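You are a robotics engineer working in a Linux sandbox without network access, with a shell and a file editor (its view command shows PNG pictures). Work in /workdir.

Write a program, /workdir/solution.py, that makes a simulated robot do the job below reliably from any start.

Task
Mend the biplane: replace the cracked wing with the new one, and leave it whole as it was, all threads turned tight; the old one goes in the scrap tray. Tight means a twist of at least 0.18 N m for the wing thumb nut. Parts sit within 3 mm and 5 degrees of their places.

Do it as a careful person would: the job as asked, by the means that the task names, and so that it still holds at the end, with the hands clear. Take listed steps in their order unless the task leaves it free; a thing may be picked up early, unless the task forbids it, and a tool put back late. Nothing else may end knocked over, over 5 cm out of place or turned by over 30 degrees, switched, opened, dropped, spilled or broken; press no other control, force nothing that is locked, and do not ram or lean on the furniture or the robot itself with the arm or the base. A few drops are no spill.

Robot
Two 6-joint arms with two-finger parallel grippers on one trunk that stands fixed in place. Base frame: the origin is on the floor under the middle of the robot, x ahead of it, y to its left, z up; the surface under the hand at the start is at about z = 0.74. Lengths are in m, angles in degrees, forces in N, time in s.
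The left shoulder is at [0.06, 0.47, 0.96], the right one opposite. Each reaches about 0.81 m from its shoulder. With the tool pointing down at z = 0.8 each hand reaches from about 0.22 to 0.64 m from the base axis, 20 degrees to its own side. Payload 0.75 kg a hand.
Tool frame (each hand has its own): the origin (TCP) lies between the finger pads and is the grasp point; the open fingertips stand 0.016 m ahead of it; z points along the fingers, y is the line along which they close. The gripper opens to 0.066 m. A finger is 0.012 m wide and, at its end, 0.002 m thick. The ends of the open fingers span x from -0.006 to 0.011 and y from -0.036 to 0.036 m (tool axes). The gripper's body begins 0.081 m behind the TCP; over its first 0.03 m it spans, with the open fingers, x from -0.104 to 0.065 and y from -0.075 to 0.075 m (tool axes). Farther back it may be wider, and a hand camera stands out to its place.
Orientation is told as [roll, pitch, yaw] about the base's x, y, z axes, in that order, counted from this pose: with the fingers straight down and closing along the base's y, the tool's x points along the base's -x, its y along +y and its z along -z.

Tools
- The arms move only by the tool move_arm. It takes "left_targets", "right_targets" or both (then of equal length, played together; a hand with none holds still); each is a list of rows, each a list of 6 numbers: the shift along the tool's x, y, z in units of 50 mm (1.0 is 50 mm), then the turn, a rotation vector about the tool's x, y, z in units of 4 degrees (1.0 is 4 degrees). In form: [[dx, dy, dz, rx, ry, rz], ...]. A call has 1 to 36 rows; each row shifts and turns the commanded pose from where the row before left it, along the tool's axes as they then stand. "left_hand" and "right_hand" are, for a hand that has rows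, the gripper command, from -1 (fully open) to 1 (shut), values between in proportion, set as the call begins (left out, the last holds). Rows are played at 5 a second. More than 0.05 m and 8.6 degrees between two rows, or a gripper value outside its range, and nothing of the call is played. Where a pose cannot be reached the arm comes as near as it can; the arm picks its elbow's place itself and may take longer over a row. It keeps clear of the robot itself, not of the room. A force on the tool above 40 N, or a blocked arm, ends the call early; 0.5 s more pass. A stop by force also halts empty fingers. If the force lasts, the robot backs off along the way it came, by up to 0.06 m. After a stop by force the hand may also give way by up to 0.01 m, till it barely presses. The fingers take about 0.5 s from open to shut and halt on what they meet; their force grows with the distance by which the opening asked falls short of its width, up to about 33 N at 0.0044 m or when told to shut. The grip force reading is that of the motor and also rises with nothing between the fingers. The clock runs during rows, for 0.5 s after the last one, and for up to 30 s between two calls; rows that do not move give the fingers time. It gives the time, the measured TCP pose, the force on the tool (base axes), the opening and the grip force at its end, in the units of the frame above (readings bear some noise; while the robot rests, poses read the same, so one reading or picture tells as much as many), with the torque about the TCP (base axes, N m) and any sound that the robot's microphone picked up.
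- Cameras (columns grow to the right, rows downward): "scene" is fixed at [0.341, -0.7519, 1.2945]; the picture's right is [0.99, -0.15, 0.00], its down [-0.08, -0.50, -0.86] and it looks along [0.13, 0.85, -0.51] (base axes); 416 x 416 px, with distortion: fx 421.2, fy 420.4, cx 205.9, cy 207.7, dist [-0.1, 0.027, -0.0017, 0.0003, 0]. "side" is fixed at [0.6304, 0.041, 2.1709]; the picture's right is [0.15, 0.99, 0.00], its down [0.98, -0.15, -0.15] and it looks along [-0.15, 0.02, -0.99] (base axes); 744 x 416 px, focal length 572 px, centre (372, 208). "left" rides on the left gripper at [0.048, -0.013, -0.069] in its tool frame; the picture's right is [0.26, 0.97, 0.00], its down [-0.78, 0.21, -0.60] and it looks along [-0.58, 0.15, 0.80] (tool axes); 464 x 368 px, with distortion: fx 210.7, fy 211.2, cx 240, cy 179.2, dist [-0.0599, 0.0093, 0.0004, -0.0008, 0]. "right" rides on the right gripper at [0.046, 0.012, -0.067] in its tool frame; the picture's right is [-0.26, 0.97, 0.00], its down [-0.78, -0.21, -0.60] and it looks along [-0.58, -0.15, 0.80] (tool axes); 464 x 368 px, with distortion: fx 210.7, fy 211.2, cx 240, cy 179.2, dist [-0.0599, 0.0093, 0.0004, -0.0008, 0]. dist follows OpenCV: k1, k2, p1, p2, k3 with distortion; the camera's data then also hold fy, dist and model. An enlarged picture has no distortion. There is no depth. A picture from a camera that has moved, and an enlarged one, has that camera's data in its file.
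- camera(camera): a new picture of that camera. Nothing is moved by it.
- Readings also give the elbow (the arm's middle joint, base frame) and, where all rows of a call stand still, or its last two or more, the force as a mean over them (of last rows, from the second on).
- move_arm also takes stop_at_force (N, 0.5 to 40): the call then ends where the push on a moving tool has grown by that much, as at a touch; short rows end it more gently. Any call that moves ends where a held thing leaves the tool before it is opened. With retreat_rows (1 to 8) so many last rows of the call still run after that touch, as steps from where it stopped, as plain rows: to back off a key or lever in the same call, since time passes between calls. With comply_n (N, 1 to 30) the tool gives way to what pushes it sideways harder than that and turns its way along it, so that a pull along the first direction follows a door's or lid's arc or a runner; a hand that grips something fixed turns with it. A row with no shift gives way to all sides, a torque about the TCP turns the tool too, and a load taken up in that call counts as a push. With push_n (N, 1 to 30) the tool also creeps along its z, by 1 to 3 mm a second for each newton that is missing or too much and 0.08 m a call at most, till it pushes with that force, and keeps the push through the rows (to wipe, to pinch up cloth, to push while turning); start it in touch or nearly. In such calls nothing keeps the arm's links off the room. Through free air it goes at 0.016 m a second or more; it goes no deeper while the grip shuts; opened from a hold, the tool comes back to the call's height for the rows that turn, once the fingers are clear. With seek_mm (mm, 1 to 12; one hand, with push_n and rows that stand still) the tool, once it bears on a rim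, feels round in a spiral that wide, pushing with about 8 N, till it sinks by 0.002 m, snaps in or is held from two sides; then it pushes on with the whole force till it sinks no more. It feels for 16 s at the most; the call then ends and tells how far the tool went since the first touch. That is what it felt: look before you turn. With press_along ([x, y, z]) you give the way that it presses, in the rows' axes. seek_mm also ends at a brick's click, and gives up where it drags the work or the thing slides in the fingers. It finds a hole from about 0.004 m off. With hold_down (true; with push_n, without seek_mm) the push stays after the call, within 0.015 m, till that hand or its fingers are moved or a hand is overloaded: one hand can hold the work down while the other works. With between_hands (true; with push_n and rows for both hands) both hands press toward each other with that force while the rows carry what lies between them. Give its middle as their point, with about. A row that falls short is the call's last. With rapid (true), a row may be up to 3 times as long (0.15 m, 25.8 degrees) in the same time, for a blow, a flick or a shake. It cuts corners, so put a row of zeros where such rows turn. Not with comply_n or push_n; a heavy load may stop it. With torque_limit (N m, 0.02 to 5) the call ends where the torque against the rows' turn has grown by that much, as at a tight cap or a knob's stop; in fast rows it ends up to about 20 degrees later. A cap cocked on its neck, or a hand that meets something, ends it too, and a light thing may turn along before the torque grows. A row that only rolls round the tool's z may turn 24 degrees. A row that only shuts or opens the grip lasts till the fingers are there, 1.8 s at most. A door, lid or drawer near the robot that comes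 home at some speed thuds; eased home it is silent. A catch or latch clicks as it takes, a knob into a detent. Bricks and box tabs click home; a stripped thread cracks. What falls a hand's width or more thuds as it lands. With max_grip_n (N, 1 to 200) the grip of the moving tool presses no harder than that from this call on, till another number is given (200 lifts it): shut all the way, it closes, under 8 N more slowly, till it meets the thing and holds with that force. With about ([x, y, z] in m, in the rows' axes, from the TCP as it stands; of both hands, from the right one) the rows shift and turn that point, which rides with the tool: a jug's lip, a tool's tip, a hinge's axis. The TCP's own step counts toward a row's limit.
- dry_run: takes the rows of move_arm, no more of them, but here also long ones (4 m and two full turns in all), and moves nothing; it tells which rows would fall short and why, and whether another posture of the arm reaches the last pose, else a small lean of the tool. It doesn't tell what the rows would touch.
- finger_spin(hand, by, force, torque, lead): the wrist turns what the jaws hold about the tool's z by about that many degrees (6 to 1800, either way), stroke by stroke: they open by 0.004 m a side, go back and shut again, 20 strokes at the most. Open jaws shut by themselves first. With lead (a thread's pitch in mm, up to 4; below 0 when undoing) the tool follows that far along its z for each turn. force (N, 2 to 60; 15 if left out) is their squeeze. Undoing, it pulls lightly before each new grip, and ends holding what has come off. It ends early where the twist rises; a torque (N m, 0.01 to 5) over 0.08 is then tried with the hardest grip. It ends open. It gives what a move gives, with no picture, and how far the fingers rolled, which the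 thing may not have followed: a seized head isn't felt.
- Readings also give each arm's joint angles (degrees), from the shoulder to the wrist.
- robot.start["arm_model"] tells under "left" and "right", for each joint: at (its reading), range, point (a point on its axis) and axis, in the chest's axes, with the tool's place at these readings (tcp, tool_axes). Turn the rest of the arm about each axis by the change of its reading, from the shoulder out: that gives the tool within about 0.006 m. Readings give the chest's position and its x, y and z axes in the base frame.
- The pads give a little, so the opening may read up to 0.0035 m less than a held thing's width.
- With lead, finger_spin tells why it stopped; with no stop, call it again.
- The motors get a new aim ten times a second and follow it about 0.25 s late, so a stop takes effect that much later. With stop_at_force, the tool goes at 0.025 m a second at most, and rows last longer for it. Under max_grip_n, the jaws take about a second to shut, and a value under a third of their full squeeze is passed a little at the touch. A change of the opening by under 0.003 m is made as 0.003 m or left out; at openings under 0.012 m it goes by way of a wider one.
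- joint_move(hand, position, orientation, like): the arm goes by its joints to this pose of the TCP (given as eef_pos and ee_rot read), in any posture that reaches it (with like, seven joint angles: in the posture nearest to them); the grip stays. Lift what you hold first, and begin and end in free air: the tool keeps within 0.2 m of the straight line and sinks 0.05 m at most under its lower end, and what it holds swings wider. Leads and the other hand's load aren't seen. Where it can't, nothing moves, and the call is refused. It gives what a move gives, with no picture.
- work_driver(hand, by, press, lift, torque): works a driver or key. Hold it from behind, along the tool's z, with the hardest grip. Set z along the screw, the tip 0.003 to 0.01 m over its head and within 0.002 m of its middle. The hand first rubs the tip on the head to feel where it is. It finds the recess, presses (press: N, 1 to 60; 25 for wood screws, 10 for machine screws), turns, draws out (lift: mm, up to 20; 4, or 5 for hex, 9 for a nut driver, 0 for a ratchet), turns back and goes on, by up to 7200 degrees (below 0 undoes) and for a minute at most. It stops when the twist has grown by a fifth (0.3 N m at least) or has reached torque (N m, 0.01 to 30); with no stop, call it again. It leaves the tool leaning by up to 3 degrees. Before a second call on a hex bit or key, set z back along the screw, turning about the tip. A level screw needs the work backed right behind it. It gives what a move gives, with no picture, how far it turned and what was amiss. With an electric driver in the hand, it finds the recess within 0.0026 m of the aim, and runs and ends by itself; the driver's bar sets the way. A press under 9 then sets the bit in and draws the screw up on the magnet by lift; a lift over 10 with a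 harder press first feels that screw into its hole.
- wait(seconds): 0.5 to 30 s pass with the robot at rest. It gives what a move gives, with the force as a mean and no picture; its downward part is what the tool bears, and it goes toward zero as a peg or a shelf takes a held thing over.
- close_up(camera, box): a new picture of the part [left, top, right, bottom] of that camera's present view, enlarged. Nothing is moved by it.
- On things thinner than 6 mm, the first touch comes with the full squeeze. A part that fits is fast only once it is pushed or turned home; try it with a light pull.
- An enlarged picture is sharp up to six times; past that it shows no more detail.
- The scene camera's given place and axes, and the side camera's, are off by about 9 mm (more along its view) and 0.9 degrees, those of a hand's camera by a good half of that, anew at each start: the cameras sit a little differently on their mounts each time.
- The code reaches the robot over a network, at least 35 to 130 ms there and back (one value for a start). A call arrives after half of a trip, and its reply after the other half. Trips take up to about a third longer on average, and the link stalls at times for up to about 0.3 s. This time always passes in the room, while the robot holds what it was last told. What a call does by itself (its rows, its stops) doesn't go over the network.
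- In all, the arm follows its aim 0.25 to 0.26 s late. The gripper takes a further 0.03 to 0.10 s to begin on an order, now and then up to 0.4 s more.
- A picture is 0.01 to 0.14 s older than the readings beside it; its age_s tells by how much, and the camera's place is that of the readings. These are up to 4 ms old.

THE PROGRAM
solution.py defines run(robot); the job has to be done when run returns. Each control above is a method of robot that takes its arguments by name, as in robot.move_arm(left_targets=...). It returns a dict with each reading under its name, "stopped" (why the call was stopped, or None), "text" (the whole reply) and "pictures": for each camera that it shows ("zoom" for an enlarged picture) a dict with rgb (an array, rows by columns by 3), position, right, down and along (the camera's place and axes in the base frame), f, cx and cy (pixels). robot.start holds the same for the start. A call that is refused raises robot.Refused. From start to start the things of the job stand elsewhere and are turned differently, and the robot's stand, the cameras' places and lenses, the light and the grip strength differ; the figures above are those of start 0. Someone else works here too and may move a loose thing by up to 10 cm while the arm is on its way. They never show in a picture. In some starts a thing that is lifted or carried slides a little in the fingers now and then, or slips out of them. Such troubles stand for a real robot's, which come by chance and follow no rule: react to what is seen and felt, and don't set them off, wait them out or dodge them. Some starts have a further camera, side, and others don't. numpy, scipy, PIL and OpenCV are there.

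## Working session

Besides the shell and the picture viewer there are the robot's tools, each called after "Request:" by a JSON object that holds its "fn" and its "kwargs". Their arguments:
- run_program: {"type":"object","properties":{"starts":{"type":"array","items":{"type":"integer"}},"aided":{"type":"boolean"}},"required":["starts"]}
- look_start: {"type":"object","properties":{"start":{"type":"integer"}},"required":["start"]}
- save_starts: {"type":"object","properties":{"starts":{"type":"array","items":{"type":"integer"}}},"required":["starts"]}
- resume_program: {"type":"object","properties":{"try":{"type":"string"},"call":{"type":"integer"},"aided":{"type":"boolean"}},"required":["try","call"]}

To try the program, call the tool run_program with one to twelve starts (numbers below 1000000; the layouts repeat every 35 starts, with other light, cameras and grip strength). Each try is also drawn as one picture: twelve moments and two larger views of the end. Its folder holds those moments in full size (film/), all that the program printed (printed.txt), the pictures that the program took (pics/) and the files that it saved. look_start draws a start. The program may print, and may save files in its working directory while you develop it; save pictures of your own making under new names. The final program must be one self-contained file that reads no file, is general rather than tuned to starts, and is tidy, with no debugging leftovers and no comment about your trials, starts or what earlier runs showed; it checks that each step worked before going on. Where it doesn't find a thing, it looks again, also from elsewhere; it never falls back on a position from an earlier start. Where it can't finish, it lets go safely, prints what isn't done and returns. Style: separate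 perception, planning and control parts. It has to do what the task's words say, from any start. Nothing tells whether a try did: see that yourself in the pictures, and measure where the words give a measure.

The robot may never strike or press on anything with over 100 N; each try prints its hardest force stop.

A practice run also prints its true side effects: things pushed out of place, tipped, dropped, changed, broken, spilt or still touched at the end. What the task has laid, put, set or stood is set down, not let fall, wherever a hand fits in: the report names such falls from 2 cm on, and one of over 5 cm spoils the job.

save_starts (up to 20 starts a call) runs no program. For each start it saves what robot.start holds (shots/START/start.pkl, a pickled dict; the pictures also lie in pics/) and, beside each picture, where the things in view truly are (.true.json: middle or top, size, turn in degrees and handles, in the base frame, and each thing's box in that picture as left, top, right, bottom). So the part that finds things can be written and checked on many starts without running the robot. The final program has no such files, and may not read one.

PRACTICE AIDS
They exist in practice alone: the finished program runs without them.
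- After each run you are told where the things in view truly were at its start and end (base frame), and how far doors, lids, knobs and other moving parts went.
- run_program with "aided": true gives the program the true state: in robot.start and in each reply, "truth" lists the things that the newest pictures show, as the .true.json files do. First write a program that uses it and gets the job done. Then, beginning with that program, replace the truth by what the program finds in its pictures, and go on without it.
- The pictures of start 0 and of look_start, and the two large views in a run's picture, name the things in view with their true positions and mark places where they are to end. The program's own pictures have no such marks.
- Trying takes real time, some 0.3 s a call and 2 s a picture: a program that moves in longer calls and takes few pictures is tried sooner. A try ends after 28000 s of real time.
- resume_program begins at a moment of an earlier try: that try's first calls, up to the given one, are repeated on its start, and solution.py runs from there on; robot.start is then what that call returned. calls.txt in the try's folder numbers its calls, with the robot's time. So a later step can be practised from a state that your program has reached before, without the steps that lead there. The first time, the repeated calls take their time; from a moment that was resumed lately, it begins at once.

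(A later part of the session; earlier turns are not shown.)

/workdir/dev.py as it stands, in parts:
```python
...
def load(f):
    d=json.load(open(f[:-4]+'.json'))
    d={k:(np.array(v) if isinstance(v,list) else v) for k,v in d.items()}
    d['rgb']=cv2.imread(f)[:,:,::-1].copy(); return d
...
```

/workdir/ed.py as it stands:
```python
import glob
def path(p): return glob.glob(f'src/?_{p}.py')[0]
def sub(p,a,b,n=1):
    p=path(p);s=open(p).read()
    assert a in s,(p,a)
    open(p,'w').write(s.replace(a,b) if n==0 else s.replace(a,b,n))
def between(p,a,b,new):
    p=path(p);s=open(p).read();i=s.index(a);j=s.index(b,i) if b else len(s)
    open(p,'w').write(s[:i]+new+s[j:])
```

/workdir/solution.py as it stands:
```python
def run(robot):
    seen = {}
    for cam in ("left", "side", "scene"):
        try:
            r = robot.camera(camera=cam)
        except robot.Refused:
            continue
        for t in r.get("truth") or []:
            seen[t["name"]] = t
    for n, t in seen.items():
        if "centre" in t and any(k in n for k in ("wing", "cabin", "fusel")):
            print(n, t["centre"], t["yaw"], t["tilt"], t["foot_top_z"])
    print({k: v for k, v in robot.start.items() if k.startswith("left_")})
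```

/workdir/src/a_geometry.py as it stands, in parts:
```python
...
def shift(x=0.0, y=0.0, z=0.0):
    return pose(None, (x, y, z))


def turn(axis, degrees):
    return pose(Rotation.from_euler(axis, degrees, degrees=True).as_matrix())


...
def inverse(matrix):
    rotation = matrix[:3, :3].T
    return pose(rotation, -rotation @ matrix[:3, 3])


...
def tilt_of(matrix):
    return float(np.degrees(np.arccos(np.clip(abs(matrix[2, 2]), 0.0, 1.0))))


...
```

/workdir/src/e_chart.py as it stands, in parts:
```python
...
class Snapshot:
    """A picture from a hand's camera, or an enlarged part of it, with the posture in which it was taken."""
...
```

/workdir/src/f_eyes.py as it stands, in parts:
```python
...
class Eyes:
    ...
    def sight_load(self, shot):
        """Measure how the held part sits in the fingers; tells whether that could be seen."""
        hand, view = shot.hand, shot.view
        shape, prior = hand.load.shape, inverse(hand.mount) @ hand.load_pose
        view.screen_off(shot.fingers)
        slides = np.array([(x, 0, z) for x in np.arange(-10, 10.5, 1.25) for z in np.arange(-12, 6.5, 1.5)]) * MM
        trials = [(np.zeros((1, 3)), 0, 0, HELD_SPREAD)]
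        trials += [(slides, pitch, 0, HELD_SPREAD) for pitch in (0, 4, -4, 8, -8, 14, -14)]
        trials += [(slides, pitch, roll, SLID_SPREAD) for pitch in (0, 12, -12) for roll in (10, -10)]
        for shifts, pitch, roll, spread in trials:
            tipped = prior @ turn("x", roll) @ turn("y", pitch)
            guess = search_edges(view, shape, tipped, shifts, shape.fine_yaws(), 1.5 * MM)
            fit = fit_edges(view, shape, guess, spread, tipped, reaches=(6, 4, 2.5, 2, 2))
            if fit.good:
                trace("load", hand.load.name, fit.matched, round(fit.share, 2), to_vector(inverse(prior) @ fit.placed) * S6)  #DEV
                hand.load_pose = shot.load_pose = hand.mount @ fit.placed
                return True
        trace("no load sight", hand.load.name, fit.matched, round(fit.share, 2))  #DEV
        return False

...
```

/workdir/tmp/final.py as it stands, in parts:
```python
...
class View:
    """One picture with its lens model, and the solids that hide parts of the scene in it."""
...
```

View /workdir/tmp/b.png

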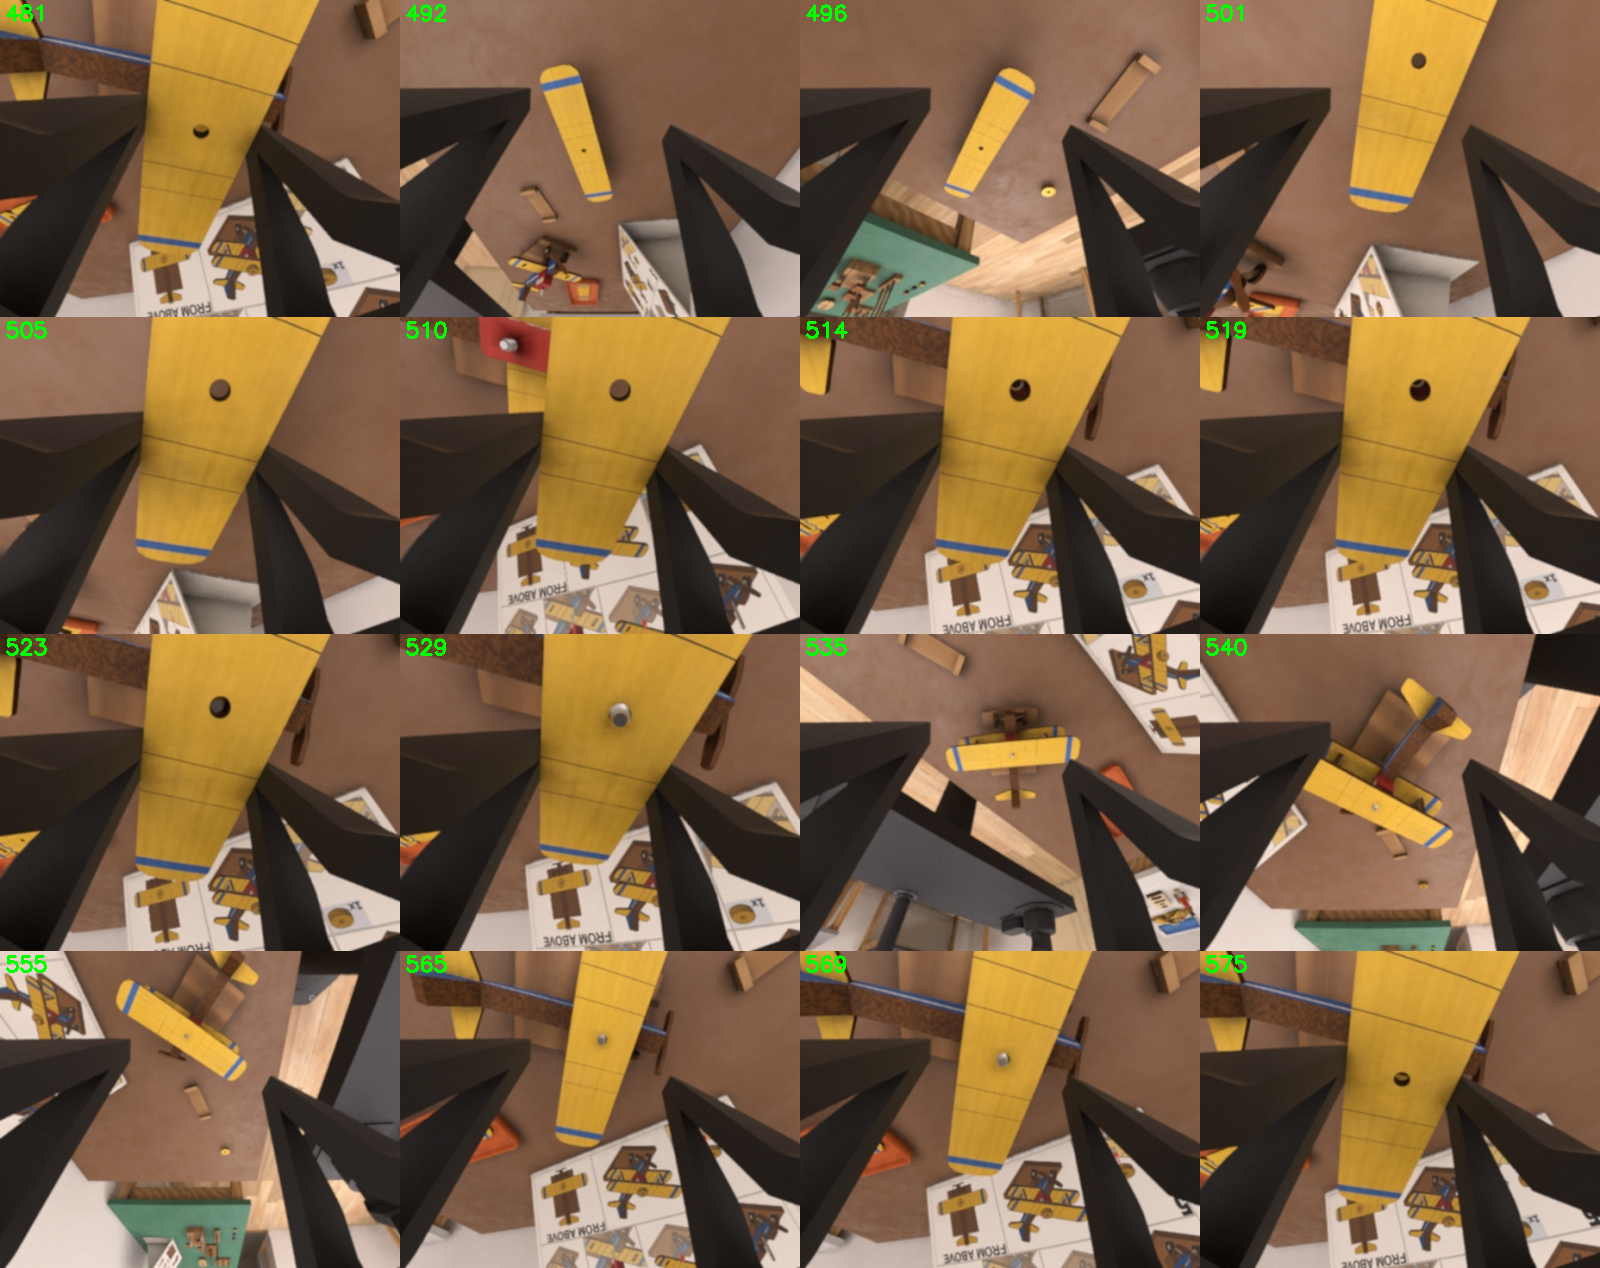

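View /workdir/tmp/a.png

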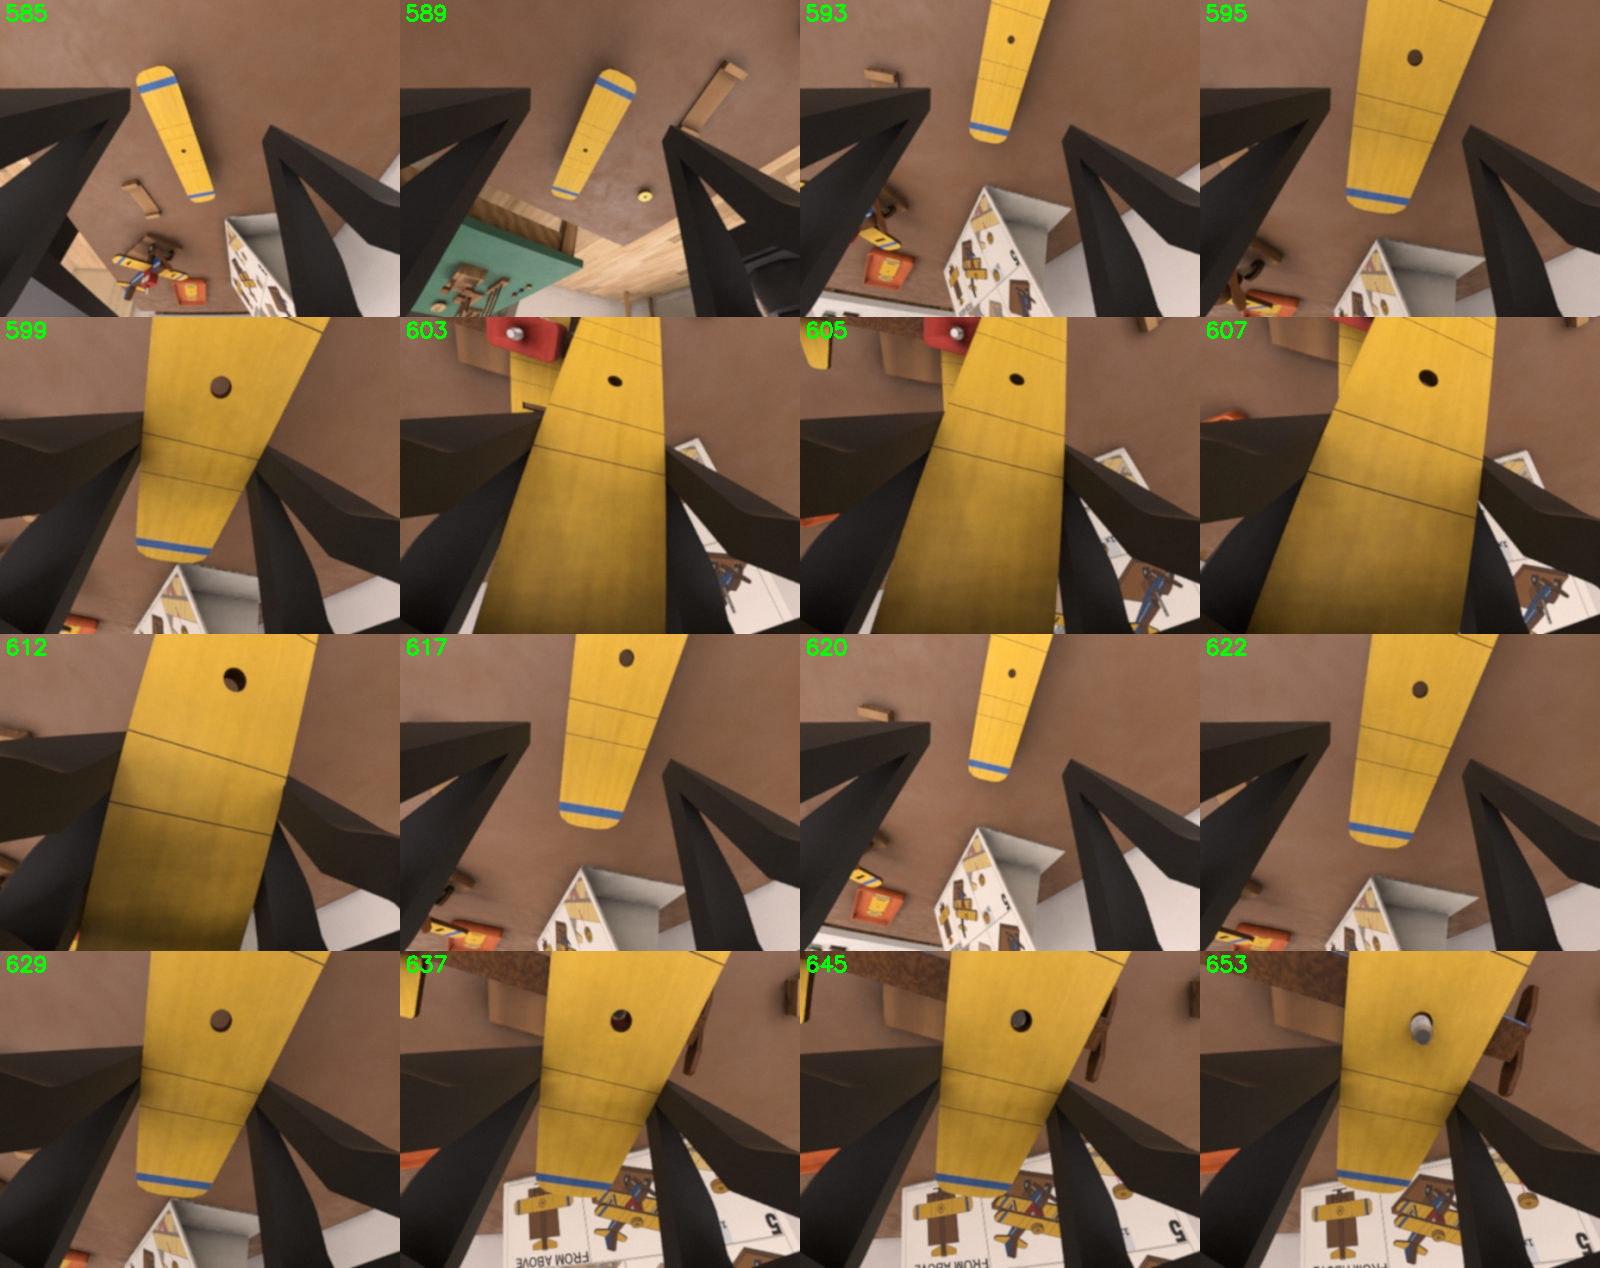

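```bash
cd /workdir; sed -n 296,322p runs/054_start140/calls.txt | tr '\n' ';'
```

```text
296 438.6 s move_arm;297 439.8 s move_arm;298 439.9 s camera;299 441.8 s move_arm;300 441.9 s camera;301 443.6 s move_arm;302 444.6 s move_arm;303 446.0 s move_arm;304 447.6 s move_arm;305 447.7 s camera;306 449.7 s move_arm;307 451.9 s move_arm;308 453.1 s move_arm;309 453.2 s camera;310 455.7 s move_arm;311 458.3 s move_arm;312 460.3 s move_arm;313 460.4 s camera;314 462.9 s move_arm;315 463.9 s move_arm;316 465.2 s move_arm;317 466.2 s move_arm;318 466.3 s camera;319 468.1 s move_arm;320 469.8 s move_arm;321 471.0 s move_arm;322 471.0 s camera;
```

Request:
{"fn": "resume_program", "kwargs": {"try": "054_start140", "call": 548, "aided": true}}

```text
start 140: the program ran to its end; ended at 848 s after 3 calls; force stops 0; side effects: plane upper is still touched; picture: runs/056_start140/film.png
truly, at the start (base frame, m): biplane fuselage middle [0.451, 0.126, 0.799], turned 140.0 degrees; new wing middle [0.472, 0.361, 0.757], turned -72.0 degrees; red cabin block middle [0.473, 0.152, 0.822], turned 140.0 degrees; upper wing middle [0.473, 0.152, 0.822], turned 140.0 degrees; wing thumb nut middle [0.473, 0.152, 0.852], turned 140.0 degrees; cracked wing middle [0.473, 0.152, 0.801], turned 140.0 degrees; scrap tray top [0.55, -0.2, 0.744], turned -90.0 degrees; scrap tray middle [0.55, -0.2, 0.751], turned -90.0 degrees; wing rest middle [0.472, 0.361, 0.747], turned -72.0 degrees
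truly, at the end (base frame, m): biplane fuselage middle [0.45, 0.133, 0.799], turned 142.0 degrees; new wing middle [0.471, 0.16, 0.801], turned 145.0 degrees; red cabin block middle [0.471, 0.159, 0.822], turned 142.0 degrees; upper wing middle [0.507, 0.208, 0.908], turned 145.0 degrees; wing thumb nut middle [0.4, 0.554, 0.746], turned 29.0 degrees; cracked wing middle [0.554, -0.199, 0.747], turned -90.0 degrees; scrap tray top [0.552, -0.2, 0.744], turned -90.0 degrees; wing rest middle [0.473, 0.361, 0.747], turned -72.0 degrees; leaflet middle [0.776, 0.101, 0.873], turned -82.0 degrees; scrap tray middle [0.552, -0.2, 0.751], turned -90.0 degrees
biplane fuselage [0.45, 0.133, 0.799] 142.0 0 [0.74, 0.857]
new wing [0.471, 0.16, 0.801] 145.0 0 [0.798, 0.804]
red cabin block [0.471, 0.159, 0.822] 142.0 0 [0.804, 0.84]
upper wing [0.507, 0.208, 0.908] 145.0 1 [0.884, 0.932]
wing thumb nut [0.4, 0.554, 0.746] 29.0 0 [0.74, 0.753]
cracked wing [0.554, -0.199, 0.747] -90.0 180 [0.744, 0.75]
wing rest [0.473, 0.361, 0.747] -72.0 0 [0.74, 0.754]
{'left_eef_pos': [0.5281, 0.1869, 0.9317], 'left_ee_rot': [-0.6, -2.3, -33.8], 'left_ft_force': [4.6, -2.3, -0.3], 'left_torque': [0.03, 0.19, 0.0], 'left_width': 0.0433, 'left_finger_force': 33.2, 'left_joint angles': [30.9, 40.3, 0.0, 53.4, 0.7, 84.1, -3.0], 'left_elbow': [0.2651, 0.347, 1.1499]}
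```

Request:
{"fn": "resume_program", "kwargs": {"try": "054_start140", "call": 549, "aided": true}}

```text
start 140: the program ran to its end; ended at 849 s after 3 calls; force stops 0; side effects: plane upper is still touched; picture: runs/057_start140/film.png
truly, at the start (base frame, m): biplane fuselage middle [0.451, 0.126, 0.799], turned 140.0 degrees; new wing middle [0.472, 0.361, 0.757], turned -72.0 degrees; red cabin block middle [0.473, 0.152, 0.822], turned 140.0 degrees; upper wing middle [0.473, 0.152, 0.822], turned 140.0 degrees; wing thumb nut middle [0.473, 0.152, 0.852], turned 140.0 degrees; cracked wing middle [0.473, 0.152, 0.801], turned 140.0 degrees; scrap tray top [0.55, -0.2, 0.744], turned -90.0 degrees; scrap tray middle [0.55, -0.2, 0.751], turned -90.0 degrees; wing rest middle [0.472, 0.361, 0.747], turned -72.0 degrees
truly, at the end (base frame, m): biplane fuselage middle [0.45, 0.133, 0.799], turned 142.0 degrees; new wing middle [0.471, 0.16, 0.801], turned 145.0 degrees; red cabin block middle [0.471, 0.159, 0.822], turned 142.0 degrees; upper wing middle [0.505, 0.21, 0.889], turned 145.0 degrees; wing thumb nut middle [0.4, 0.554, 0.746], turned 29.0 degrees; cracked wing middle [0.554, -0.199, 0.747], turned -90.0 degrees; scrap tray top [0.552, -0.2, 0.744], turned -90.0 degrees; wing rest middle [0.473, 0.361, 0.747], turned -72.0 degrees; leaflet middle [0.776, 0.101, 0.873], turned -82.0 degrees; scrap tray middle [0.552, -0.2, 0.751], turned -90.0 degrees
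biplane fuselage [0.45, 0.133, 0.799] 142.0 0 [0.74, 0.857]
new wing [0.471, 0.16, 0.801] 145.0 0 [0.798, 0.804]
red cabin block [0.471, 0.159, 0.822] 142.0 0 [0.804, 0.84]
upper wing [0.505, 0.21, 0.889] 145.0 1 [0.864, 0.914]
wing thumb nut [0.4, 0.554, 0.746] 29.0 0 [0.74, 0.753]
cracked wing [0.554, -0.199, 0.747] -90.0 180 [0.744, 0.75]
wing rest [0.473, 0.361, 0.747] -72.0 0 [0.74, 0.754]
{'left_eef_pos': [0.5259, 0.1885, 0.9126], 'left_ee_rot': [-0.6, -2.1, -33.6], 'left_ft_force': [0.9, 0.0, -3.8], 'left_torque': [-0.11, -0.18, 0.01], 'left_width': 0.0433, 'left_finger_force': 33.2, 'left_joint angles': [30.9, 40.3, 0.0, 57.0, 0.7, 80.7, -2.8], 'left_elbow': [0.2661, 0.347, 1.1499]}
```

```bash
cd /workdir; ls runs/057_start140/pics; python3 - <<'E'
import json
for n in (599,603,605,607):
    j=json.load(open(f'/workdir/runs/054_start140/pics/{n}_left.json'));print(n,{k:j[k] for k in j if k in('position','time','age_s')})
import glob
for f in sorted(glob.glob('/workdir/runs/057_start140/pics/*left.json')):
    j=json.load(open(f));print(f,{k:j[k] for k in j if k in('position','time','age_s')})
E
```

```text
606_left.json
606_left.png
607_side.json
607_side.png
608_scene.json
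608_scene.png
599 {'position': [0.5505, 0.533, 0.8724], 'age_s': 0.042}
603 {'position': [0.478, 0.2053, 0.988], 'age_s': 0.037}
605 {'position': [0.4504, 0.1637, 0.9861], 'age_s': 0.053}
607 {'position': [0.4501, 0.1569, 0.9644], 'age_s': 0.051}
/workdir/runs/057_start140/pics/606_left.json {'position': [0.4771, 0.2056, 0.9804], 'age_s': 0.027}
```

```bash
cd /workdir; python3 - <<'E'
import cv2,numpy as np
a=cv2.imread('runs/054_start140/pics/603_left.png');b=cv2.imread('runs/057_start140/pics/606_left.png');c=cv2.imread('runs/057_start140/pics/608_scene.png')
c=cv2.resize(c,(368,368))
cv2.imwrite('tmp/a.png',np.hstack([a,b,c]))
E
```

```text
(no output)
```

View /workdir/tmp/a.png

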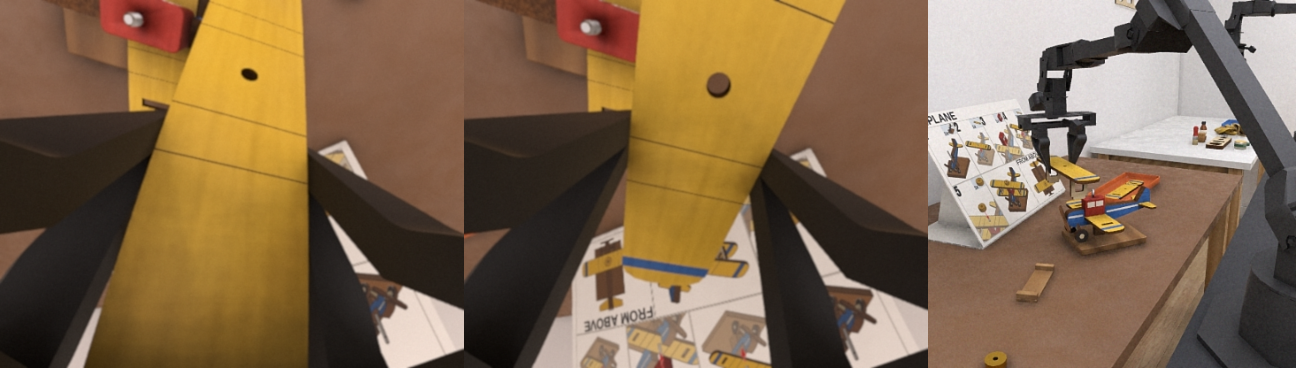

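```bash
cd /workdir; cp old/solution_054.py solution.py; cp -r src old/src_054; cat src/c_vision.py; grep -n "class Snapshot" -A32 src/*.py | cut -d- -f3- | head -50; grep -n "sight_load" src/*.py
```

```text
# =============================================================================
# Perception: pictures, and fitting a shape's edges to them
# =============================================================================

PIXEL_NOISE = 0.7
NUDGES = [from_vector(1e-6 * row) for row in np.eye(6)]


class View:
    """One picture with its lens model, and the solids that hide parts of the scene in it."""

    def __init__(self, picture):
        self.rgb = np.asarray(picture["rgb"], np.float32)
        self.height, self.width = self.rgb.shape[:2]
        self.focal = np.array([picture["f"], picture.get("fy", picture["f"])], float)
        self.centre = np.array([picture["cx"], picture["cy"]], float) - 0.5
        self.distortion = np.array(picture.get("dist", np.zeros(5)), float)
        axes = np.array([picture["right"], picture["down"], picture["along"]], float).T
        self.given = pose(orthonormal(axes), picture["position"])
        self.screens = []
        self._blurred = {}

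    def project(self, points):
        """Pixels of points given in the camera's frame."""
        depth = np.maximum(points[..., 2], 1e-3)
        x, y = points[..., 0] / depth, points[..., 1] / depth
        k1, k2, p1, p2, k3 = self.distortion
        r2 = np.minimum(x * x + y * y, 2.5)
        gain = 1 + r2 * (k1 + r2 * (k2 + r2 * k3))
        u = x * gain + 2 * p1 * x * y + p2 * (r2 + 2 * x * x)
        v = y * gain + p1 * (r2 + 2 * y * y) + 2 * p2 * x * y
        return np.stack([u, v], -1) * self.focal + self.centre

    def rays(self):
        """For each pixel, the point that it shows at a depth of one metre."""
        pixels = np.dstack(np.meshgrid(np.arange(self.width), np.arange(self.height))).astype(float)
        points = cv2.undistortPoints((pixels - self.centre).reshape(-1, 1, 2) / self.focal, np.eye(3), self.distortion)
        return np.dstack([points.reshape(self.height, self.width, 2), np.ones((self.height, self.width))])

    def covered_by(self, solids):
        """Which pixels these solids cover, with some margin."""
        self.screen_off(solids, 3 * MM)
        covered = ~self.shows(self.rays()[1::3, 1::3])
        return cv2.resize(covered.astype(np.float32), (self.width, self.height)) > 0.1

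    def blurred(self, sigma):
        if sigma not in self._blurred:
            self._blurred[sigma] = cv2.GaussianBlur(self.rgb, (0, 0), sigma)
        return self._blurred[sigma]

    def colours(self, pixels, sigma):
        image, where = self.blurred(sigma), [pixels[..., 1], pixels[..., 0]]
        return np.stack([map_coordinates(image[..., c], where, order=1, mode="nearest") for c in range(3)], -1)

    def indices(self, pixels):
        return (np.clip(np.rint(pixels[..., 1]), 0, self.height - 1).astype(int),
                np.clip(np.rint(pixels[..., 0]), 0, self.width - 1).astype(int))

    def screen_off(self, solids, margin=1.2 * MM):
        """Take these convex solids, given in the camera's frame, to hide what lies behind them."""
        self.screens = [ConvexHull(corners).equations - (0, 0, 0, margin) for corners in solids]

    def shows(self, points):
        pixels = self.project(points)
        shown = (pixels > 2).all(-1) & (pixels < (self.width - 3, self.height - 3)).all(-1)
        shown &= (points[..., 2] > 0.01) & (np.linalg.norm(points[..., :2], axis=-1) < 1.6 * points[..., 2])
        short_of_point = 1 - 3 * MM / np.linalg.norm(points, axis=-1)
        for faces in self.screens:
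            slope = points @ faces[:, :3].T + 1e-12
            crossing = -faces[:, 3] / slope
            enters = np.where(slope < 0, crossing, 0.0).max(-1)
            leaves = np.where(slope > 0, crossing, 1.0).min(-1)
            shown &= enters >= np.minimum(leaves, short_of_point)
        return shown


def find_edges(view, edges, placed, reach, sigma):
    """Look along each sample's normal for its edge: the pixels, the normals, and which were found."""
    points, rotation = apply(placed, edges[:, :3]), placed[:3, :3]
    pixels = view.project(points)
    tangents = view.project(points + 1e-4 * edges[:, 3:6] @ rotation.T) - pixels
    normals = np.c_[-tangents[:, 1], tangents[:, 0]]
    normals /= np.linalg.norm(normals, axis=1)[:, None] + 1e-12
    sides = view.project(points + 1e-4 * edges[:, 6:9] @ rotation.T) - pixels
    normals *= np.where((sides * normals).sum(1) < 0, -1.0, 1.0)[:, None]
    steps = np.arange(-reach - 1, reach + 1.01, 0.5)
    profile = (view.colours(pixels[:, None] + steps[:, None] * normals[:, None], sigma) * edges[:, None, 9:12]).sum(-1)
    slope, steps = profile[:, 2:] - profile[:, :-2], steps[1:-1]
    peaks = (slope[:, 1:-1] >= slope[:, :-2]) & (slope[:, 1:-1] >= slope[:, 2:])
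    best = 1 + np.argmax(peaks * slope[:, 1:-1] * (1 - 0.3 * (steps[1:-1] / reach) ** 2), 1)
    before, peak, after = (slope[np.arange(len(best)), best + k] for k in (-1, 0, 1))
    offset = steps[best] + 0.25 * np.clip((before - after) / np.minimum(before - 2 * peak + after, -1e-6), -2, 2)
    found = (peak > 3.0 / max(sigma, 1.0)) & (peak >= before) & (peak >= after)
    return pixels + offset[:, None] * normals, normals, found


def shown_edges(view, shape, placed):
    edges = shape.edges(inverse(placed)[:3, 3])
    return edges[view.shows(apply(placed, edges[:, :3]))]


class Fit:
    """A shape's pose in a camera's frame, and how well the picture bears it out along x and along y."""

    def __init__(self, placed, information, edges, matched):
        self.placed, self.information, self.matched = placed, information, int(matched.sum())
        groups = [abs(edges[:, 3 + axis]) < 0.7 for axis in (0, 1)]
        self.share = min(matched[group].sum() / (group.sum() + 3) for group in groups)
        self.good = self.share > 0.55 and self.matched >= 25


def fit_edges(view, shape, guess, spread, prior=None, reaches=(8, 4, 2.5, 2, 2)):
    """Move a shape, within about `spread` of `prior` in its own axes, till its edges lie on those in the view."""
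    prior = guess if prior is None else prior
    stiffness = 1 / np.asarray(spread, float) ** 2
    placed = guess
    for reach in reaches:
        edges = shown_edges(view, shape, placed)
        pixels, normals, found = find_edges(view, edges, placed, reach, 1.5 if reach > 6 else 1.0 if reach > 3 else 0.7)

        def residuals(at):
            return ((view.project(apply(at, edges[:, :3])) - pixels) * normals).sum(1)

        for iteration in range(4):
            error = residuals(placed)
            jacobian = np.stack([(residuals(placed @ nudge) - error) / 1e-6 for nudge in NUDGES], 1)
            scale = max(reach * 0.5 ** (iteration + 1), 0.5)
            weight = found / (1 + (error / scale) ** 2) ** 2 / PIXEL_NOISE ** 2
            information = jacobian.T @ (jacobian * weight[:, None])
            pull = jacobian.T @ (weight * error) + stiffness * to_vector(inverse(prior) @ placed)
            placed = placed @ from_vector(-np.linalg.solve(information + np.diag(stiffness), pull))
    return Fit(placed, information, edges, found & (abs(residuals(placed)) < 1.0))


def search_edges(view, shape, guess, shifts, yaws=(0.0,), gap=2 * MM):
    """The best of a grid of shifts and yaws of a shape, by the contrast across its edges."""
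    edges = shown_edges(view, shape, guess)
    edges = edges[::max(1, len(edges) // 100)]
    size = gap * view.focal[0] / max(norm(guess[:3, 3]), 0.05)
    image = view.blurred(round(max(0.7, 0.4 * size), 1))
    best_score, best = -np.inf, guess
    for yaw in yaws:
        turned = turn("z", yaw)
        points = apply(turned, edges[:, :3])[None] + shifts[:, None]
        across = gap * apply(turned, edges[:, 6:9])
        strong, weak = (image[view.indices(view.project(apply(guess, points + s * across)))] for s in (1, -1))
        scores = np.clip(((strong - weak) * edges[:, 9:12]).sum(-1), -30, 40).sum(1)
        k = int(np.argmax(scores))
        if scores[k] > best_score:
            best_score, best = scores[k], guess @ shift(*shifts[k]) @ turned
    return best


def grid(radius, step, heights=(0.0,)):
    line = np.arange(-round(radius / step), round(radius / step) + 1) * step
    return np.array([(x, y, z) for x in line for y in line for z in heights])


def find_mount(view, opening, nominal):
    """Where a hand's camera truly sits in its tool's frame, from the outline of the fingers."""
    fingers = Fingers(opening)
    guess = search_edges(view, fingers, inverse(nominal), grid(14 * MM, MM, np.arange(-15, 16, 3) * MM), gap=MM)
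    fit = fit_edges(view, fingers, guess, [0.02] * 3 + [0.005] * 3, reaches=(5, 3, 2, 2))
    return inverse(fit.placed)


src/e_chart.py:49:class Snapshot:
    """A picture from a hand's camera, or an enlarged part of it, with the posture in which it was taken."""

    def __init__(self, hand, box=None):
        self.hand, self.side, self.joints = hand, hand.side, hand.joints()
        self.fingers = [apply(inverse(hand.mount), solid) for solid in Fingers(hand.reading("width")).solids]
        self.load, self.load_pose = hand.load, hand.load_pose
        self.view = hand.link.picture(hand.side, box)
        self._labels = None

    def camera(self, errors=None):
        return self.hand.pose(errors, self.joints) @ self.hand.mount

    def own_solids(self):
        """The fingers and what they hold, in the camera's frame."""
        held = self.load.shape.solids if self.load else []
        return self.fingers + [apply(inverse(self.hand.mount) @ self.load_pose, solid) for solid in held]

    def chart(self, z):
        """The colour that shows at each cell of a level plane."""
        if self._labels is None:
            self._labels = classify(self.view)
        camera = self.camera()
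        points = apply(inverse(camera), np.dstack([CELLS, np.full(CELLS.shape[:2], z)]))
        near = np.linalg.norm(points, axis=-1) < 2.8 * (camera[2, 3] - z)
        labels = self._labels[self.view.indices(self.view.project(points[near]))]
        chart = np.full(near.shape, UNSEEN, np.uint8)
        chart[near] = np.where(self.view.shows(points[near]), labels, UNSEEN)
        return chart


def find_patches(chart, shape, count=2):
    """Where the shape's patch of paint stands out from its surroundings: score, x, y and yaw of the best places."""
src/f_eyes.py:75:    def sight_load(self, shot):
src/l_scout.py:80:            self.eyes.sight_load(shot)
src/m_work.py:54:        self.eyes.sight_load(Snapshot(hand))
src/m_work.py:59:        self.eyes.sight_load(Snapshot(hand))
src/m_work.py:75:            self.eyes.sight_load(Snapshot(hand))
src/m_work.py:95:        self.eyes.sight_load(Snapshot(hand))
src/m_work.py:151:            self.eyes.sight_load(Snapshot(hand))
src/m_work.py:194:            self.eyes.sight_load(Snapshot(hand))
src/o_scrap.py:13:    eyes.sight_load(Snapshot(giver))
```

Request:
{"fn": "save_starts", "kwargs": {"starts": [140]}}

```text
shots/140: start.pkl, pics/000_scene.true.json, pics/000_right.true.json, pics/000_left.true.json, pics/000_side.true.json
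```

```bash
cd /workdir; cat > tmp/p1.py <<'E'
import sys; sys.path.insert(0,'.')
from ed import *
sub('eyes','''        shape, prior = hand.load.shape, inverse(hand.mount) @ hand.load_pose
''','''        shape = hand.load.shape
        prior = inverse(hand.mount) @ hand.load_pose  #DEV
''')
sub('eyes','''        trials += [(slides, pitch, roll, SLID_SPREAD) for pitch in (0, 12, -12) for roll in (10, -10)]
        for shifts, pitch, roll, spread in trials:
            tipped = prior @ turn("x", roll) @ turn("y", pitch)
''','''        trials += [(slides, pitch, roll, SLID_SPREAD) for pitch in (0, 12, -12) for roll in (10, -10)]
        trials += [(slides, sign * pitch, 0, SLID_SPREAD) for pitch in range(21, 60, 7) for sign in (1, -1)]
        for shifts, pitch, roll, spread in trials:
            tipped = inverse(hand.mount) @ turn("y", pitch) @ hand.load_pose @ turn("x", roll)
''')
E
python3 tmp/p1.py
cat > t37.py <<'E'
import glob,json,pickle,time
exec(''.join(open(f).read() for f in sorted(glob.glob('src/[a-y]_*.py'))))
S6=np.array([1000,1000,1000,57.3,57.3,57.3]);np.set_printoptions(precision=1,suppress=True,linewidth=200)
def trace(*a): print('   ',*a)
class R: start=pickle.load(open('shots/140/start.pkl','rb'))
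job=Job(R);hand=job.hands[0]
def shot(n):
    j=json.load(open(f'runs/054_start140/pics/{n:03d}_left.json'));j['rgb']=cv2.imread(f'runs/054_start140/pics/{n:03d}_left.png')[...,::-1]
    hand.link.picture=lambda *a:View(j)
    hand.link.readings=dict(hand.link.readings,left_width=0.0433)
    return Snapshot(hand)
hand.load=job.kit.upper_wing
for seq in ((346,351,355),(599,603,605,607,612),(599,607),(599,612),(379,383,401,422,450)):
    hand.load_pose=shift(x=0.028,z=-0.001)@turn('y',180)
    for n in seq:
        t=time.time();ok=job.eyes.sight_load(shot(n));print(n,ok,hand.load_pose[:3,3]*1000,round(tilt_of(turn('y',180)@hand.load_pose),1),round(tilt_of(hand.load_pose),1),round(time.time()-t,1))
E
python3 t37.py; grep -n "def tilt_of" -A4 src/a_geometry.py; cat src/h_plan.py
```

```text
    load upper wing 175 0.96 [-1.6  0.   0.5  0.1 -0.   0.1]
346 True [29.6  0.  -1.5] 0.1 0.1 0.0
    load upper wing 150 0.67 [  1.6  -0.2 -27.4  -2.7 -57.8  -1.3]
351 True [27.9 -0.1 25.9] 57.9 57.9 1.0
    load upper wing 169 0.9 [13.7 -0.5 16.9  2.2 41.9  0.4]
355 True [34.9  0.3  5.3] 15.9 15.9 0.6
    load upper wing 175 0.93 [-0.4  0.1  0.   0.  -0.3 -0. ]
599 True [28.4  0.1 -1. ] 0.3 0.3 0.0
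    load upper wing 138 0.57 [  2.2  -0.2 -24.4  -0.7 -60.8  -0.1]
603 True [26.1 -0.1 23.4] 61.1 61.1 0.8
    load upper wing 134 0.68 [ 0.5  0.5  1.4 -0.2  3.1 -1.2]
605 True [27.1  0.4 22.3] 58.0 58.0 0.0
    load upper wing 121 0.82 [14.5  1.6 14.  -1.4  6.1 -3.1]
607 True [31.2  1.9  2.6] 51.8 51.8 0.3
    load upper wing 101 0.86 [ 2.8 -0.8  8.7 -2.4 15.9  2.8]
612 True [36.4  1.2 -4.9] 35.9 35.9 0.2
    load upper wing 175 0.93 [-0.4  0.1  0.   0.  -0.3 -0. ]
599 True [28.4  0.1 -1. ] 0.3 0.3 0.0
    no load sight upper wing 47 0.18
607 False [28.4  0.1 -1. ] 0.3 0.3 1.1
    load upper wing 175 0.93 [-0.4  0.1  0.   0.  -0.3 -0. ]
599 True [28.4  0.1 -1. ] 0.3 0.3 0.0
    no load sight upper wing 22 0.05
612 False [28.4  0.1 -1. ] 0.3 0.3 1.1
    load upper wing 177 0.96 [-0.2  0.1 -0.7  0.8 -0.2 -0.1]
379 True [28.2  0.1 -0.3] 0.8 0.8 0.0
    load upper wing 167 0.88 [-0.  -0.   0.   0.  -0.1  0. ]
383 True [28.2  0.  -0.4] 0.9 0.9 0.0
    load upper wing 172 0.91 [ 0.1  0.   0.2  0.1  0.2 -0. ]
401 True [28.1  0.  -0.6] 1.0 1.0 0.0
    load upper wing 163 0.83 [ 0.1  0.   1.4 -0.1  2.   0. ]
422 True [28.1  0.  -2. ] 2.1 2.1 0.0
    load upper wing 162 0.81 [ 0.8  0.   3.7  0.2  6.  -0.1]
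450 True [27.2  0.  -5.7] 8.0 8.0 0.1
75:def tilt_of(matrix):
76-    return float(np.degrees(np.arccos(np.clip(abs(matrix[2, 2]), 0.0, 1.0))))
77-
78-
79-def at_height(matrix, z):
# =============================================================================
# Planning: grasps, and room on the table
# =============================================================================

OPEN, FINGERTIP = 66 * MM, 16 * MM
TRANSIT = TABLE + 0.19
EASY_REACH = 0.548


def lattice(x, y, z):
    """Points, in metres, that cover a level rectangle given in millimetres."""
    xs, ys = (np.linspace(low, high, int((high - low) / 20) + 2) for low, high in (x, y))
    return np.array([(a, b, z) for a in xs for b in ys]) * MM


FINGERTIPS = lattice((-6, 11), (-38, 38), 16)
HAND_POINTS = np.vstack([FINGERTIPS, lattice((-25, 20), (-62, 62), -8), lattice((-104, 70), (-75, 75), -58)])


def grasp(part, flip=0.0, lean=0.0, depth=None):
    """The tool's pose in a part's frame, with the fingertips kept off what it lies on."""
    floor = max([z for z in part.floors if z < part.level - part.height + 2 * MM], default=TABLE)
    depth = min(depth or part.depth, part.level - floor - MM) - 6 * MM * abs(np.sin(np.radians(lean)))
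    return turn("z", flip) @ down(part.aside, 0, -depth, 0, lean) @ shift(z=-FINGERTIP)


def turns_of(shape):
    return np.arange(0.0, 360.0, min(shape.symmetry, 180.0))


class Room:
    """What stands on the table, and the spots that are kept for parts."""

    LEVELS = np.array([0.0, 0.031, 0.05, 0.12])

    def __init__(self, world):
        self.world, self.heights, self.spots, self.fixtures = world, {}, {}, []

    @staticmethod
    def mark(heights, corners):
        cells = np.rint((corners[:, :2] - CELLS[0, 0]) / CELL).astype(np.int32)
        covered = np.zeros(heights.shape, np.uint8)
        cv2.fillConvexPoly(covered, cv2.convexHull(np.ascontiguousarray(cells[:, ::-1])), 1)
        np.maximum(heights, covered * (corners[:, 2].max() - TABLE), out=heights)

    def distances(self, hand, but, on_bare_table=False):
        """For each level, how far each cell is from anything that stands higher, as this hand has seen the table."""
        heights = self.heights[hand] * (on_bare_table | (self.heights[hand] > self.LEVELS[-1]))
        places = {thing: self.world.place(thing) for thing in self.world.known}
        for thing, place in list(places.items()) + list(self.spots.items()) * on_bare_table:
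            if thing not in but:
                for solid in thing.shape.solids:
                    self.mark(heights, apply(place, solid))
                if on_bare_table and isinstance(thing, Part) and not thing.carrier:
                    self.mark(heights, apply(place, lattice((-45, 45), (-45, 45), 0)))
        return CELL * np.array([cv2.distanceTransform((heights <= level).astype(np.uint8), cv2.DIST_L2, 5)
                                for level in self.LEVELS])

    def clearance(self, distances, points):
        cells = np.clip(np.rint((points[..., :2] - CELLS[0, 0]) / CELL).astype(int), 0, np.array(CELLS.shape[:2]) - 1)
        levels = np.maximum(np.searchsorted(self.LEVELS, points[..., 2] - TABLE - 5 * MM) - 1, 0)
        return distances[levels, cells[..., 0], cells[..., 1]].min(-1)

    def comfort(self, hand, tool, distances, lift=0.0):
        """How well a hand can work at this pose, and rise from it; the more the better."""
        if not (hand.reaches(tool, margin=1.0) and hand.reaches(shift(z=lift) @ tool, margin=0.5)):
            return -np.inf
        roll = abs(hand.wrist_roll(tool))
        stretch = hand.radius(tool[:3, 3] - hand.arm.hand_length * tool[:3, 2])
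        room = min(self.clearance(distances, apply(tool, HAND_POINTS)), 0.02)
        return 10 * room - 3 * max(stretch - 0.52, 0) - 0.001 * max(roll - 90, 0) - 0.02 * max(roll - 160, 0)

    def best_tool(self, hand, tools, but, lift=0.0):
        distances = self.distances(hand, but)
        scores = [self.comfort(hand, tool, distances, lift) for tool in tools]
        if max(scores) == -np.inf:
            raise Setback(f"the {hand.side} hand does not reach {tools[0][:3, 3].round(3)}")
        return int(np.argmax(scores))

    def choose_grasp(self, hand, part, seats):
        """The grasp that suits where the part is, and one of the poses that it is to have on the stud."""
        place = self.world.place(part)
        at_hand = [thing for thing in self.world.known if thing is part or thing.carrier or thing is part.carrier]
        distances = self.distances(hand, at_hand)
        lift = TRANSIT - part.seat
        for leans in ((0,), (12, -12, 24, -24)):
            options = [grasp(part, flip, lean) for flip in turns_of(part.shape) for lean in leans]
            scores = [self.comfort(hand, place @ option, distances, lift if part.carrier else 0.025)
                      + max([self.comfort(hand, seat @ option, distances, lift) for seat in seats], default=0.0)
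                      for option in options]
            if max(scores) > -np.inf:
                return options[int(np.argmax(scores))]
        raise Setback(f"the {part.name} is out of reach")

    def free_spot(self, hand, part, lying, hold, near, pull=0.02, ample=0.04):
        """A pose of a part on the table, shifted and turned from `lying`, with room for it and for the hand."""
        distances = self.distances(hand, [part], on_bare_table=True)
        cells = CELLS[::2, ::2].reshape(-1, 2)
        cells = cells[distances[0, ::2, ::2].ravel() > 0.02]
        offsets = cells - hand.arm.shoulder[:2]
        radii, bearings = np.linalg.norm(offsets, axis=1), np.degrees(np.arctan2(offsets[:, 1], offsets[:, 0]))
        costs = 0.1 * np.maximum(abs(radii - 0.41) - 0.08, 0) + pull * np.linalg.norm(cells - near[:2], axis=1)
        footprint = apply(lying, np.vstack([part.shape.skin[::5, :3], *part.shape.solids])) * (1, 1, 0) + (0, 0, TABLE)
        body = np.vstack([footprint, apply(lying @ hold, HAND_POINTS)])
        options = []
        for yaw in np.arange(-180, 180, 15):
            usable = np.flatnonzero((abs(radii - 0.41) < 0.13) & (abs(wrap(yaw - bearings)) < 95))
            centres = np.pad(cells[usable], ((0, 0), (0, 1)))
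            gaps = self.clearance(distances, apply(turn("z", yaw), body) + centres[:, None])
            scores = np.where(gaps > 0.01, np.minimum(gaps, ample) - costs[usable], -np.inf)
            options += [(scores[k], yaw, *cells[usable[k]]) for k in np.argsort(-scores)[:40:8] if scores[k] > -np.inf]
        for _, yaw, x, y in sorted(options, reverse=True):
            spot = flat(x, y, 0.0, yaw) @ lying
            way = at_height(spot @ hold, TRANSIT), spot @ hold
            reached = all(hand.reaches(tool, margin=2.0) for tool in way)
            if reached and (tilt_of(way[0]) < 1 or hand.keeps_off_robot(way)):
                trace("spot", part.name, spot[:3, 3] * 1000, yaw, round(_, 3))  #DEV
                return spot
        return None

    def reserve(self, hand, part, near):
        """Keep a spot on which to set a part down."""
        spot = self.free_spot(hand, part, shift(z=TABLE + part.height), grasp(part), near)
        if spot is None:
            raise Setback(f"there is no room on the table for the {part.name}")
        self.spots[part] = spot
```

```bash
cd /workdir; cat src/o_scrap.py; sed -n 1,94p src/a_geometry.py | grep -E "^def |^    \"\"\"" ; grep -n "handler\.\(put\|park\|unload\|pick\|lift\)" src/*.py; cat e_slip.py | head -30
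```

```text
# =============================================================================
# Control: passing the cracked wing to the other hand
# =============================================================================

MEETING_POINT = (0.36, 0.0, TABLE + 0.29)


def hand_over(giver, taker, eyes):
    """The giver holds the wing upright between the arms, and the taker grips it from its other face."""
    wing = giver.load
    hold = grasp(wing, 0.0 if giver.load_pose[0, 0] < 0 else 180.0, depth=2 * wing.height)
    giver.travel(down(*MEETING_POINT, 90 * giver.sign, 90) @ inverse(hold) @ inverse(giver.load_pose), LOOKOUT - 0.05)
    eyes.sight_load(Snapshot(giver))
    face = giver.pose() @ giver.load_pose @ shift(z=-wing.height) @ turn("x", 180)
    hold = hold @ shift(x=2 * wing.aside)
    taker.move(face @ hold @ shift(z=-0.11))
    try:
        face = sight_face(taker, eyes, wing, face, grid(0.04, 0.04, (-0.02, 0.02)))
        taker.move(face @ hold @ shift(z=-0.04))
        face = sight_face(taker, eyes, wing, face, np.zeros((1, 3)))
        taker.ease(face @ hold, step=0.01)
        giver.play([STILL])
        taker.grip(wing, face)
    except Setback:
        taker.move(taker.pose() @ shift(z=-0.07))
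        raise
    giver.let_go()
    giver.move(giver.pose() @ shift(z=-0.07))


def sight_face(hand, eyes, wing, face, shifts):
    """The pose of the wing in the other hand, searched for round these shifts of a guess."""
    shot = Snapshot(hand)
    shot.view.screen_off(shot.own_solids())
    for offset in sorted(shifts, key=norm):
        fit = eyes.fit_near(shot, wing.shape, inverse(shot.camera()) @ face @ shift(*offset), 0.024)
        if fit.good:
            trace("handover", fit.matched, round(fit.share, 2), to_vector(inverse(face) @ shot.camera() @ fit.placed) * S6)  #DEV
            return shot.camera() @ fit.placed
    raise Setback(f"the {hand.side} hand does not see the {wing.name}")


def pose(rotation=None, position=(0.0, 0.0, 0.0)):
def shift(x=0.0, y=0.0, z=0.0):
def turn(axis, degrees):
def flat(x, y, z, yaw):
    """A level pose."""
def down(x, y, z, yaw, lean=0.0):
    """A pose of the tool that points down, leaning about the line along which the fingers close."""
def inverse(matrix):
def apply(matrix, points):
def from_vector(vector):
    """The pose of a shift and a rotation vector."""
def to_vector(matrix):
def difference(goal, now):
    """Shift and rotation vector from one pose to another, in base axes."""
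def orthonormal(matrix):
def yaw_of(matrix):
def tilt_of(matrix):
def at_height(matrix, z):
def bearing(vector):
def wrap(degrees, period=360.0):
def norm(vector):
src/p_salvage.py:160:                self.handler.pick(hand, other)
src/p_salvage.py:162:                self.handler.park(hand)
src/q_job.py:88:            self.handler.pick(self.worker, part)
src/q_job.py:91:            self.handler.park(self.worker)
src/q_job.py:107:                self.handler.pick(hand if at_hand else self.worker, wing)
src/q_job.py:114:            self.handler.put(hand, places[best], TRAY_FLOOR, within=tray)
src/q_job.py:124:            self.handler.pick(self.worker, part, self.handler.seats(part))
src/q_job.py:131:                self.handler.pick(self.worker, nut)
src/q_job.py:144:                self.handler.unload(hand)
src/q_job.py:184:                    self.handler.unload(hand)
PLAN={}
_play=Hand.play
def _slipping(self,rows,**o):
    if PLAN and self.load and not self.load.carrier and STEP[0]>=PLAN['step'] and len(rows)>1 and norm(np.sum(rows,0)[:3])>.015:
        PLAN['k']-=1
        if PLAN['k']<0:
            n=int(PLAN['u']*(len(rows)-1));PLAN.clear();part=self.load
            if n: _play(self,rows[:n])
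            self.load=None;_play(self,list(rows[n:n+3]),**{self.side+'_hand':-1.0})
            last=self.pose()@self.load_pose;trace('##### DROP',part.name,last[:3,3]*1000)
            raise Dropped(part,last)
    return _play(self,rows,**o)
Hand.play=_slipping
STEP=[0];_skip=skip
def skip(job,number,name):
    STEP[0]=number;return _skip(job,number,name)
def experiment(job):
    CAP[0]=7
    rng=np.random.default_rng(int(abs(job.link.start['left_eef_pos'][0]*1e4)+job.hands[0].mount[0,3]*1e7)%100000+SEED)
    step=int(rng.choice(STEPS))
    if not BLOB or FIRST[0]<=step: PLAN.update(step=step,k=int(rng.integers(0,4 if step!=5 else 8)),u=rng.random())
    trace('##### PLAN',PLAN)
    job.run();tt()
SEED=1;STEPS=[2,2,3,4,5,7,7,8,9,9]
```

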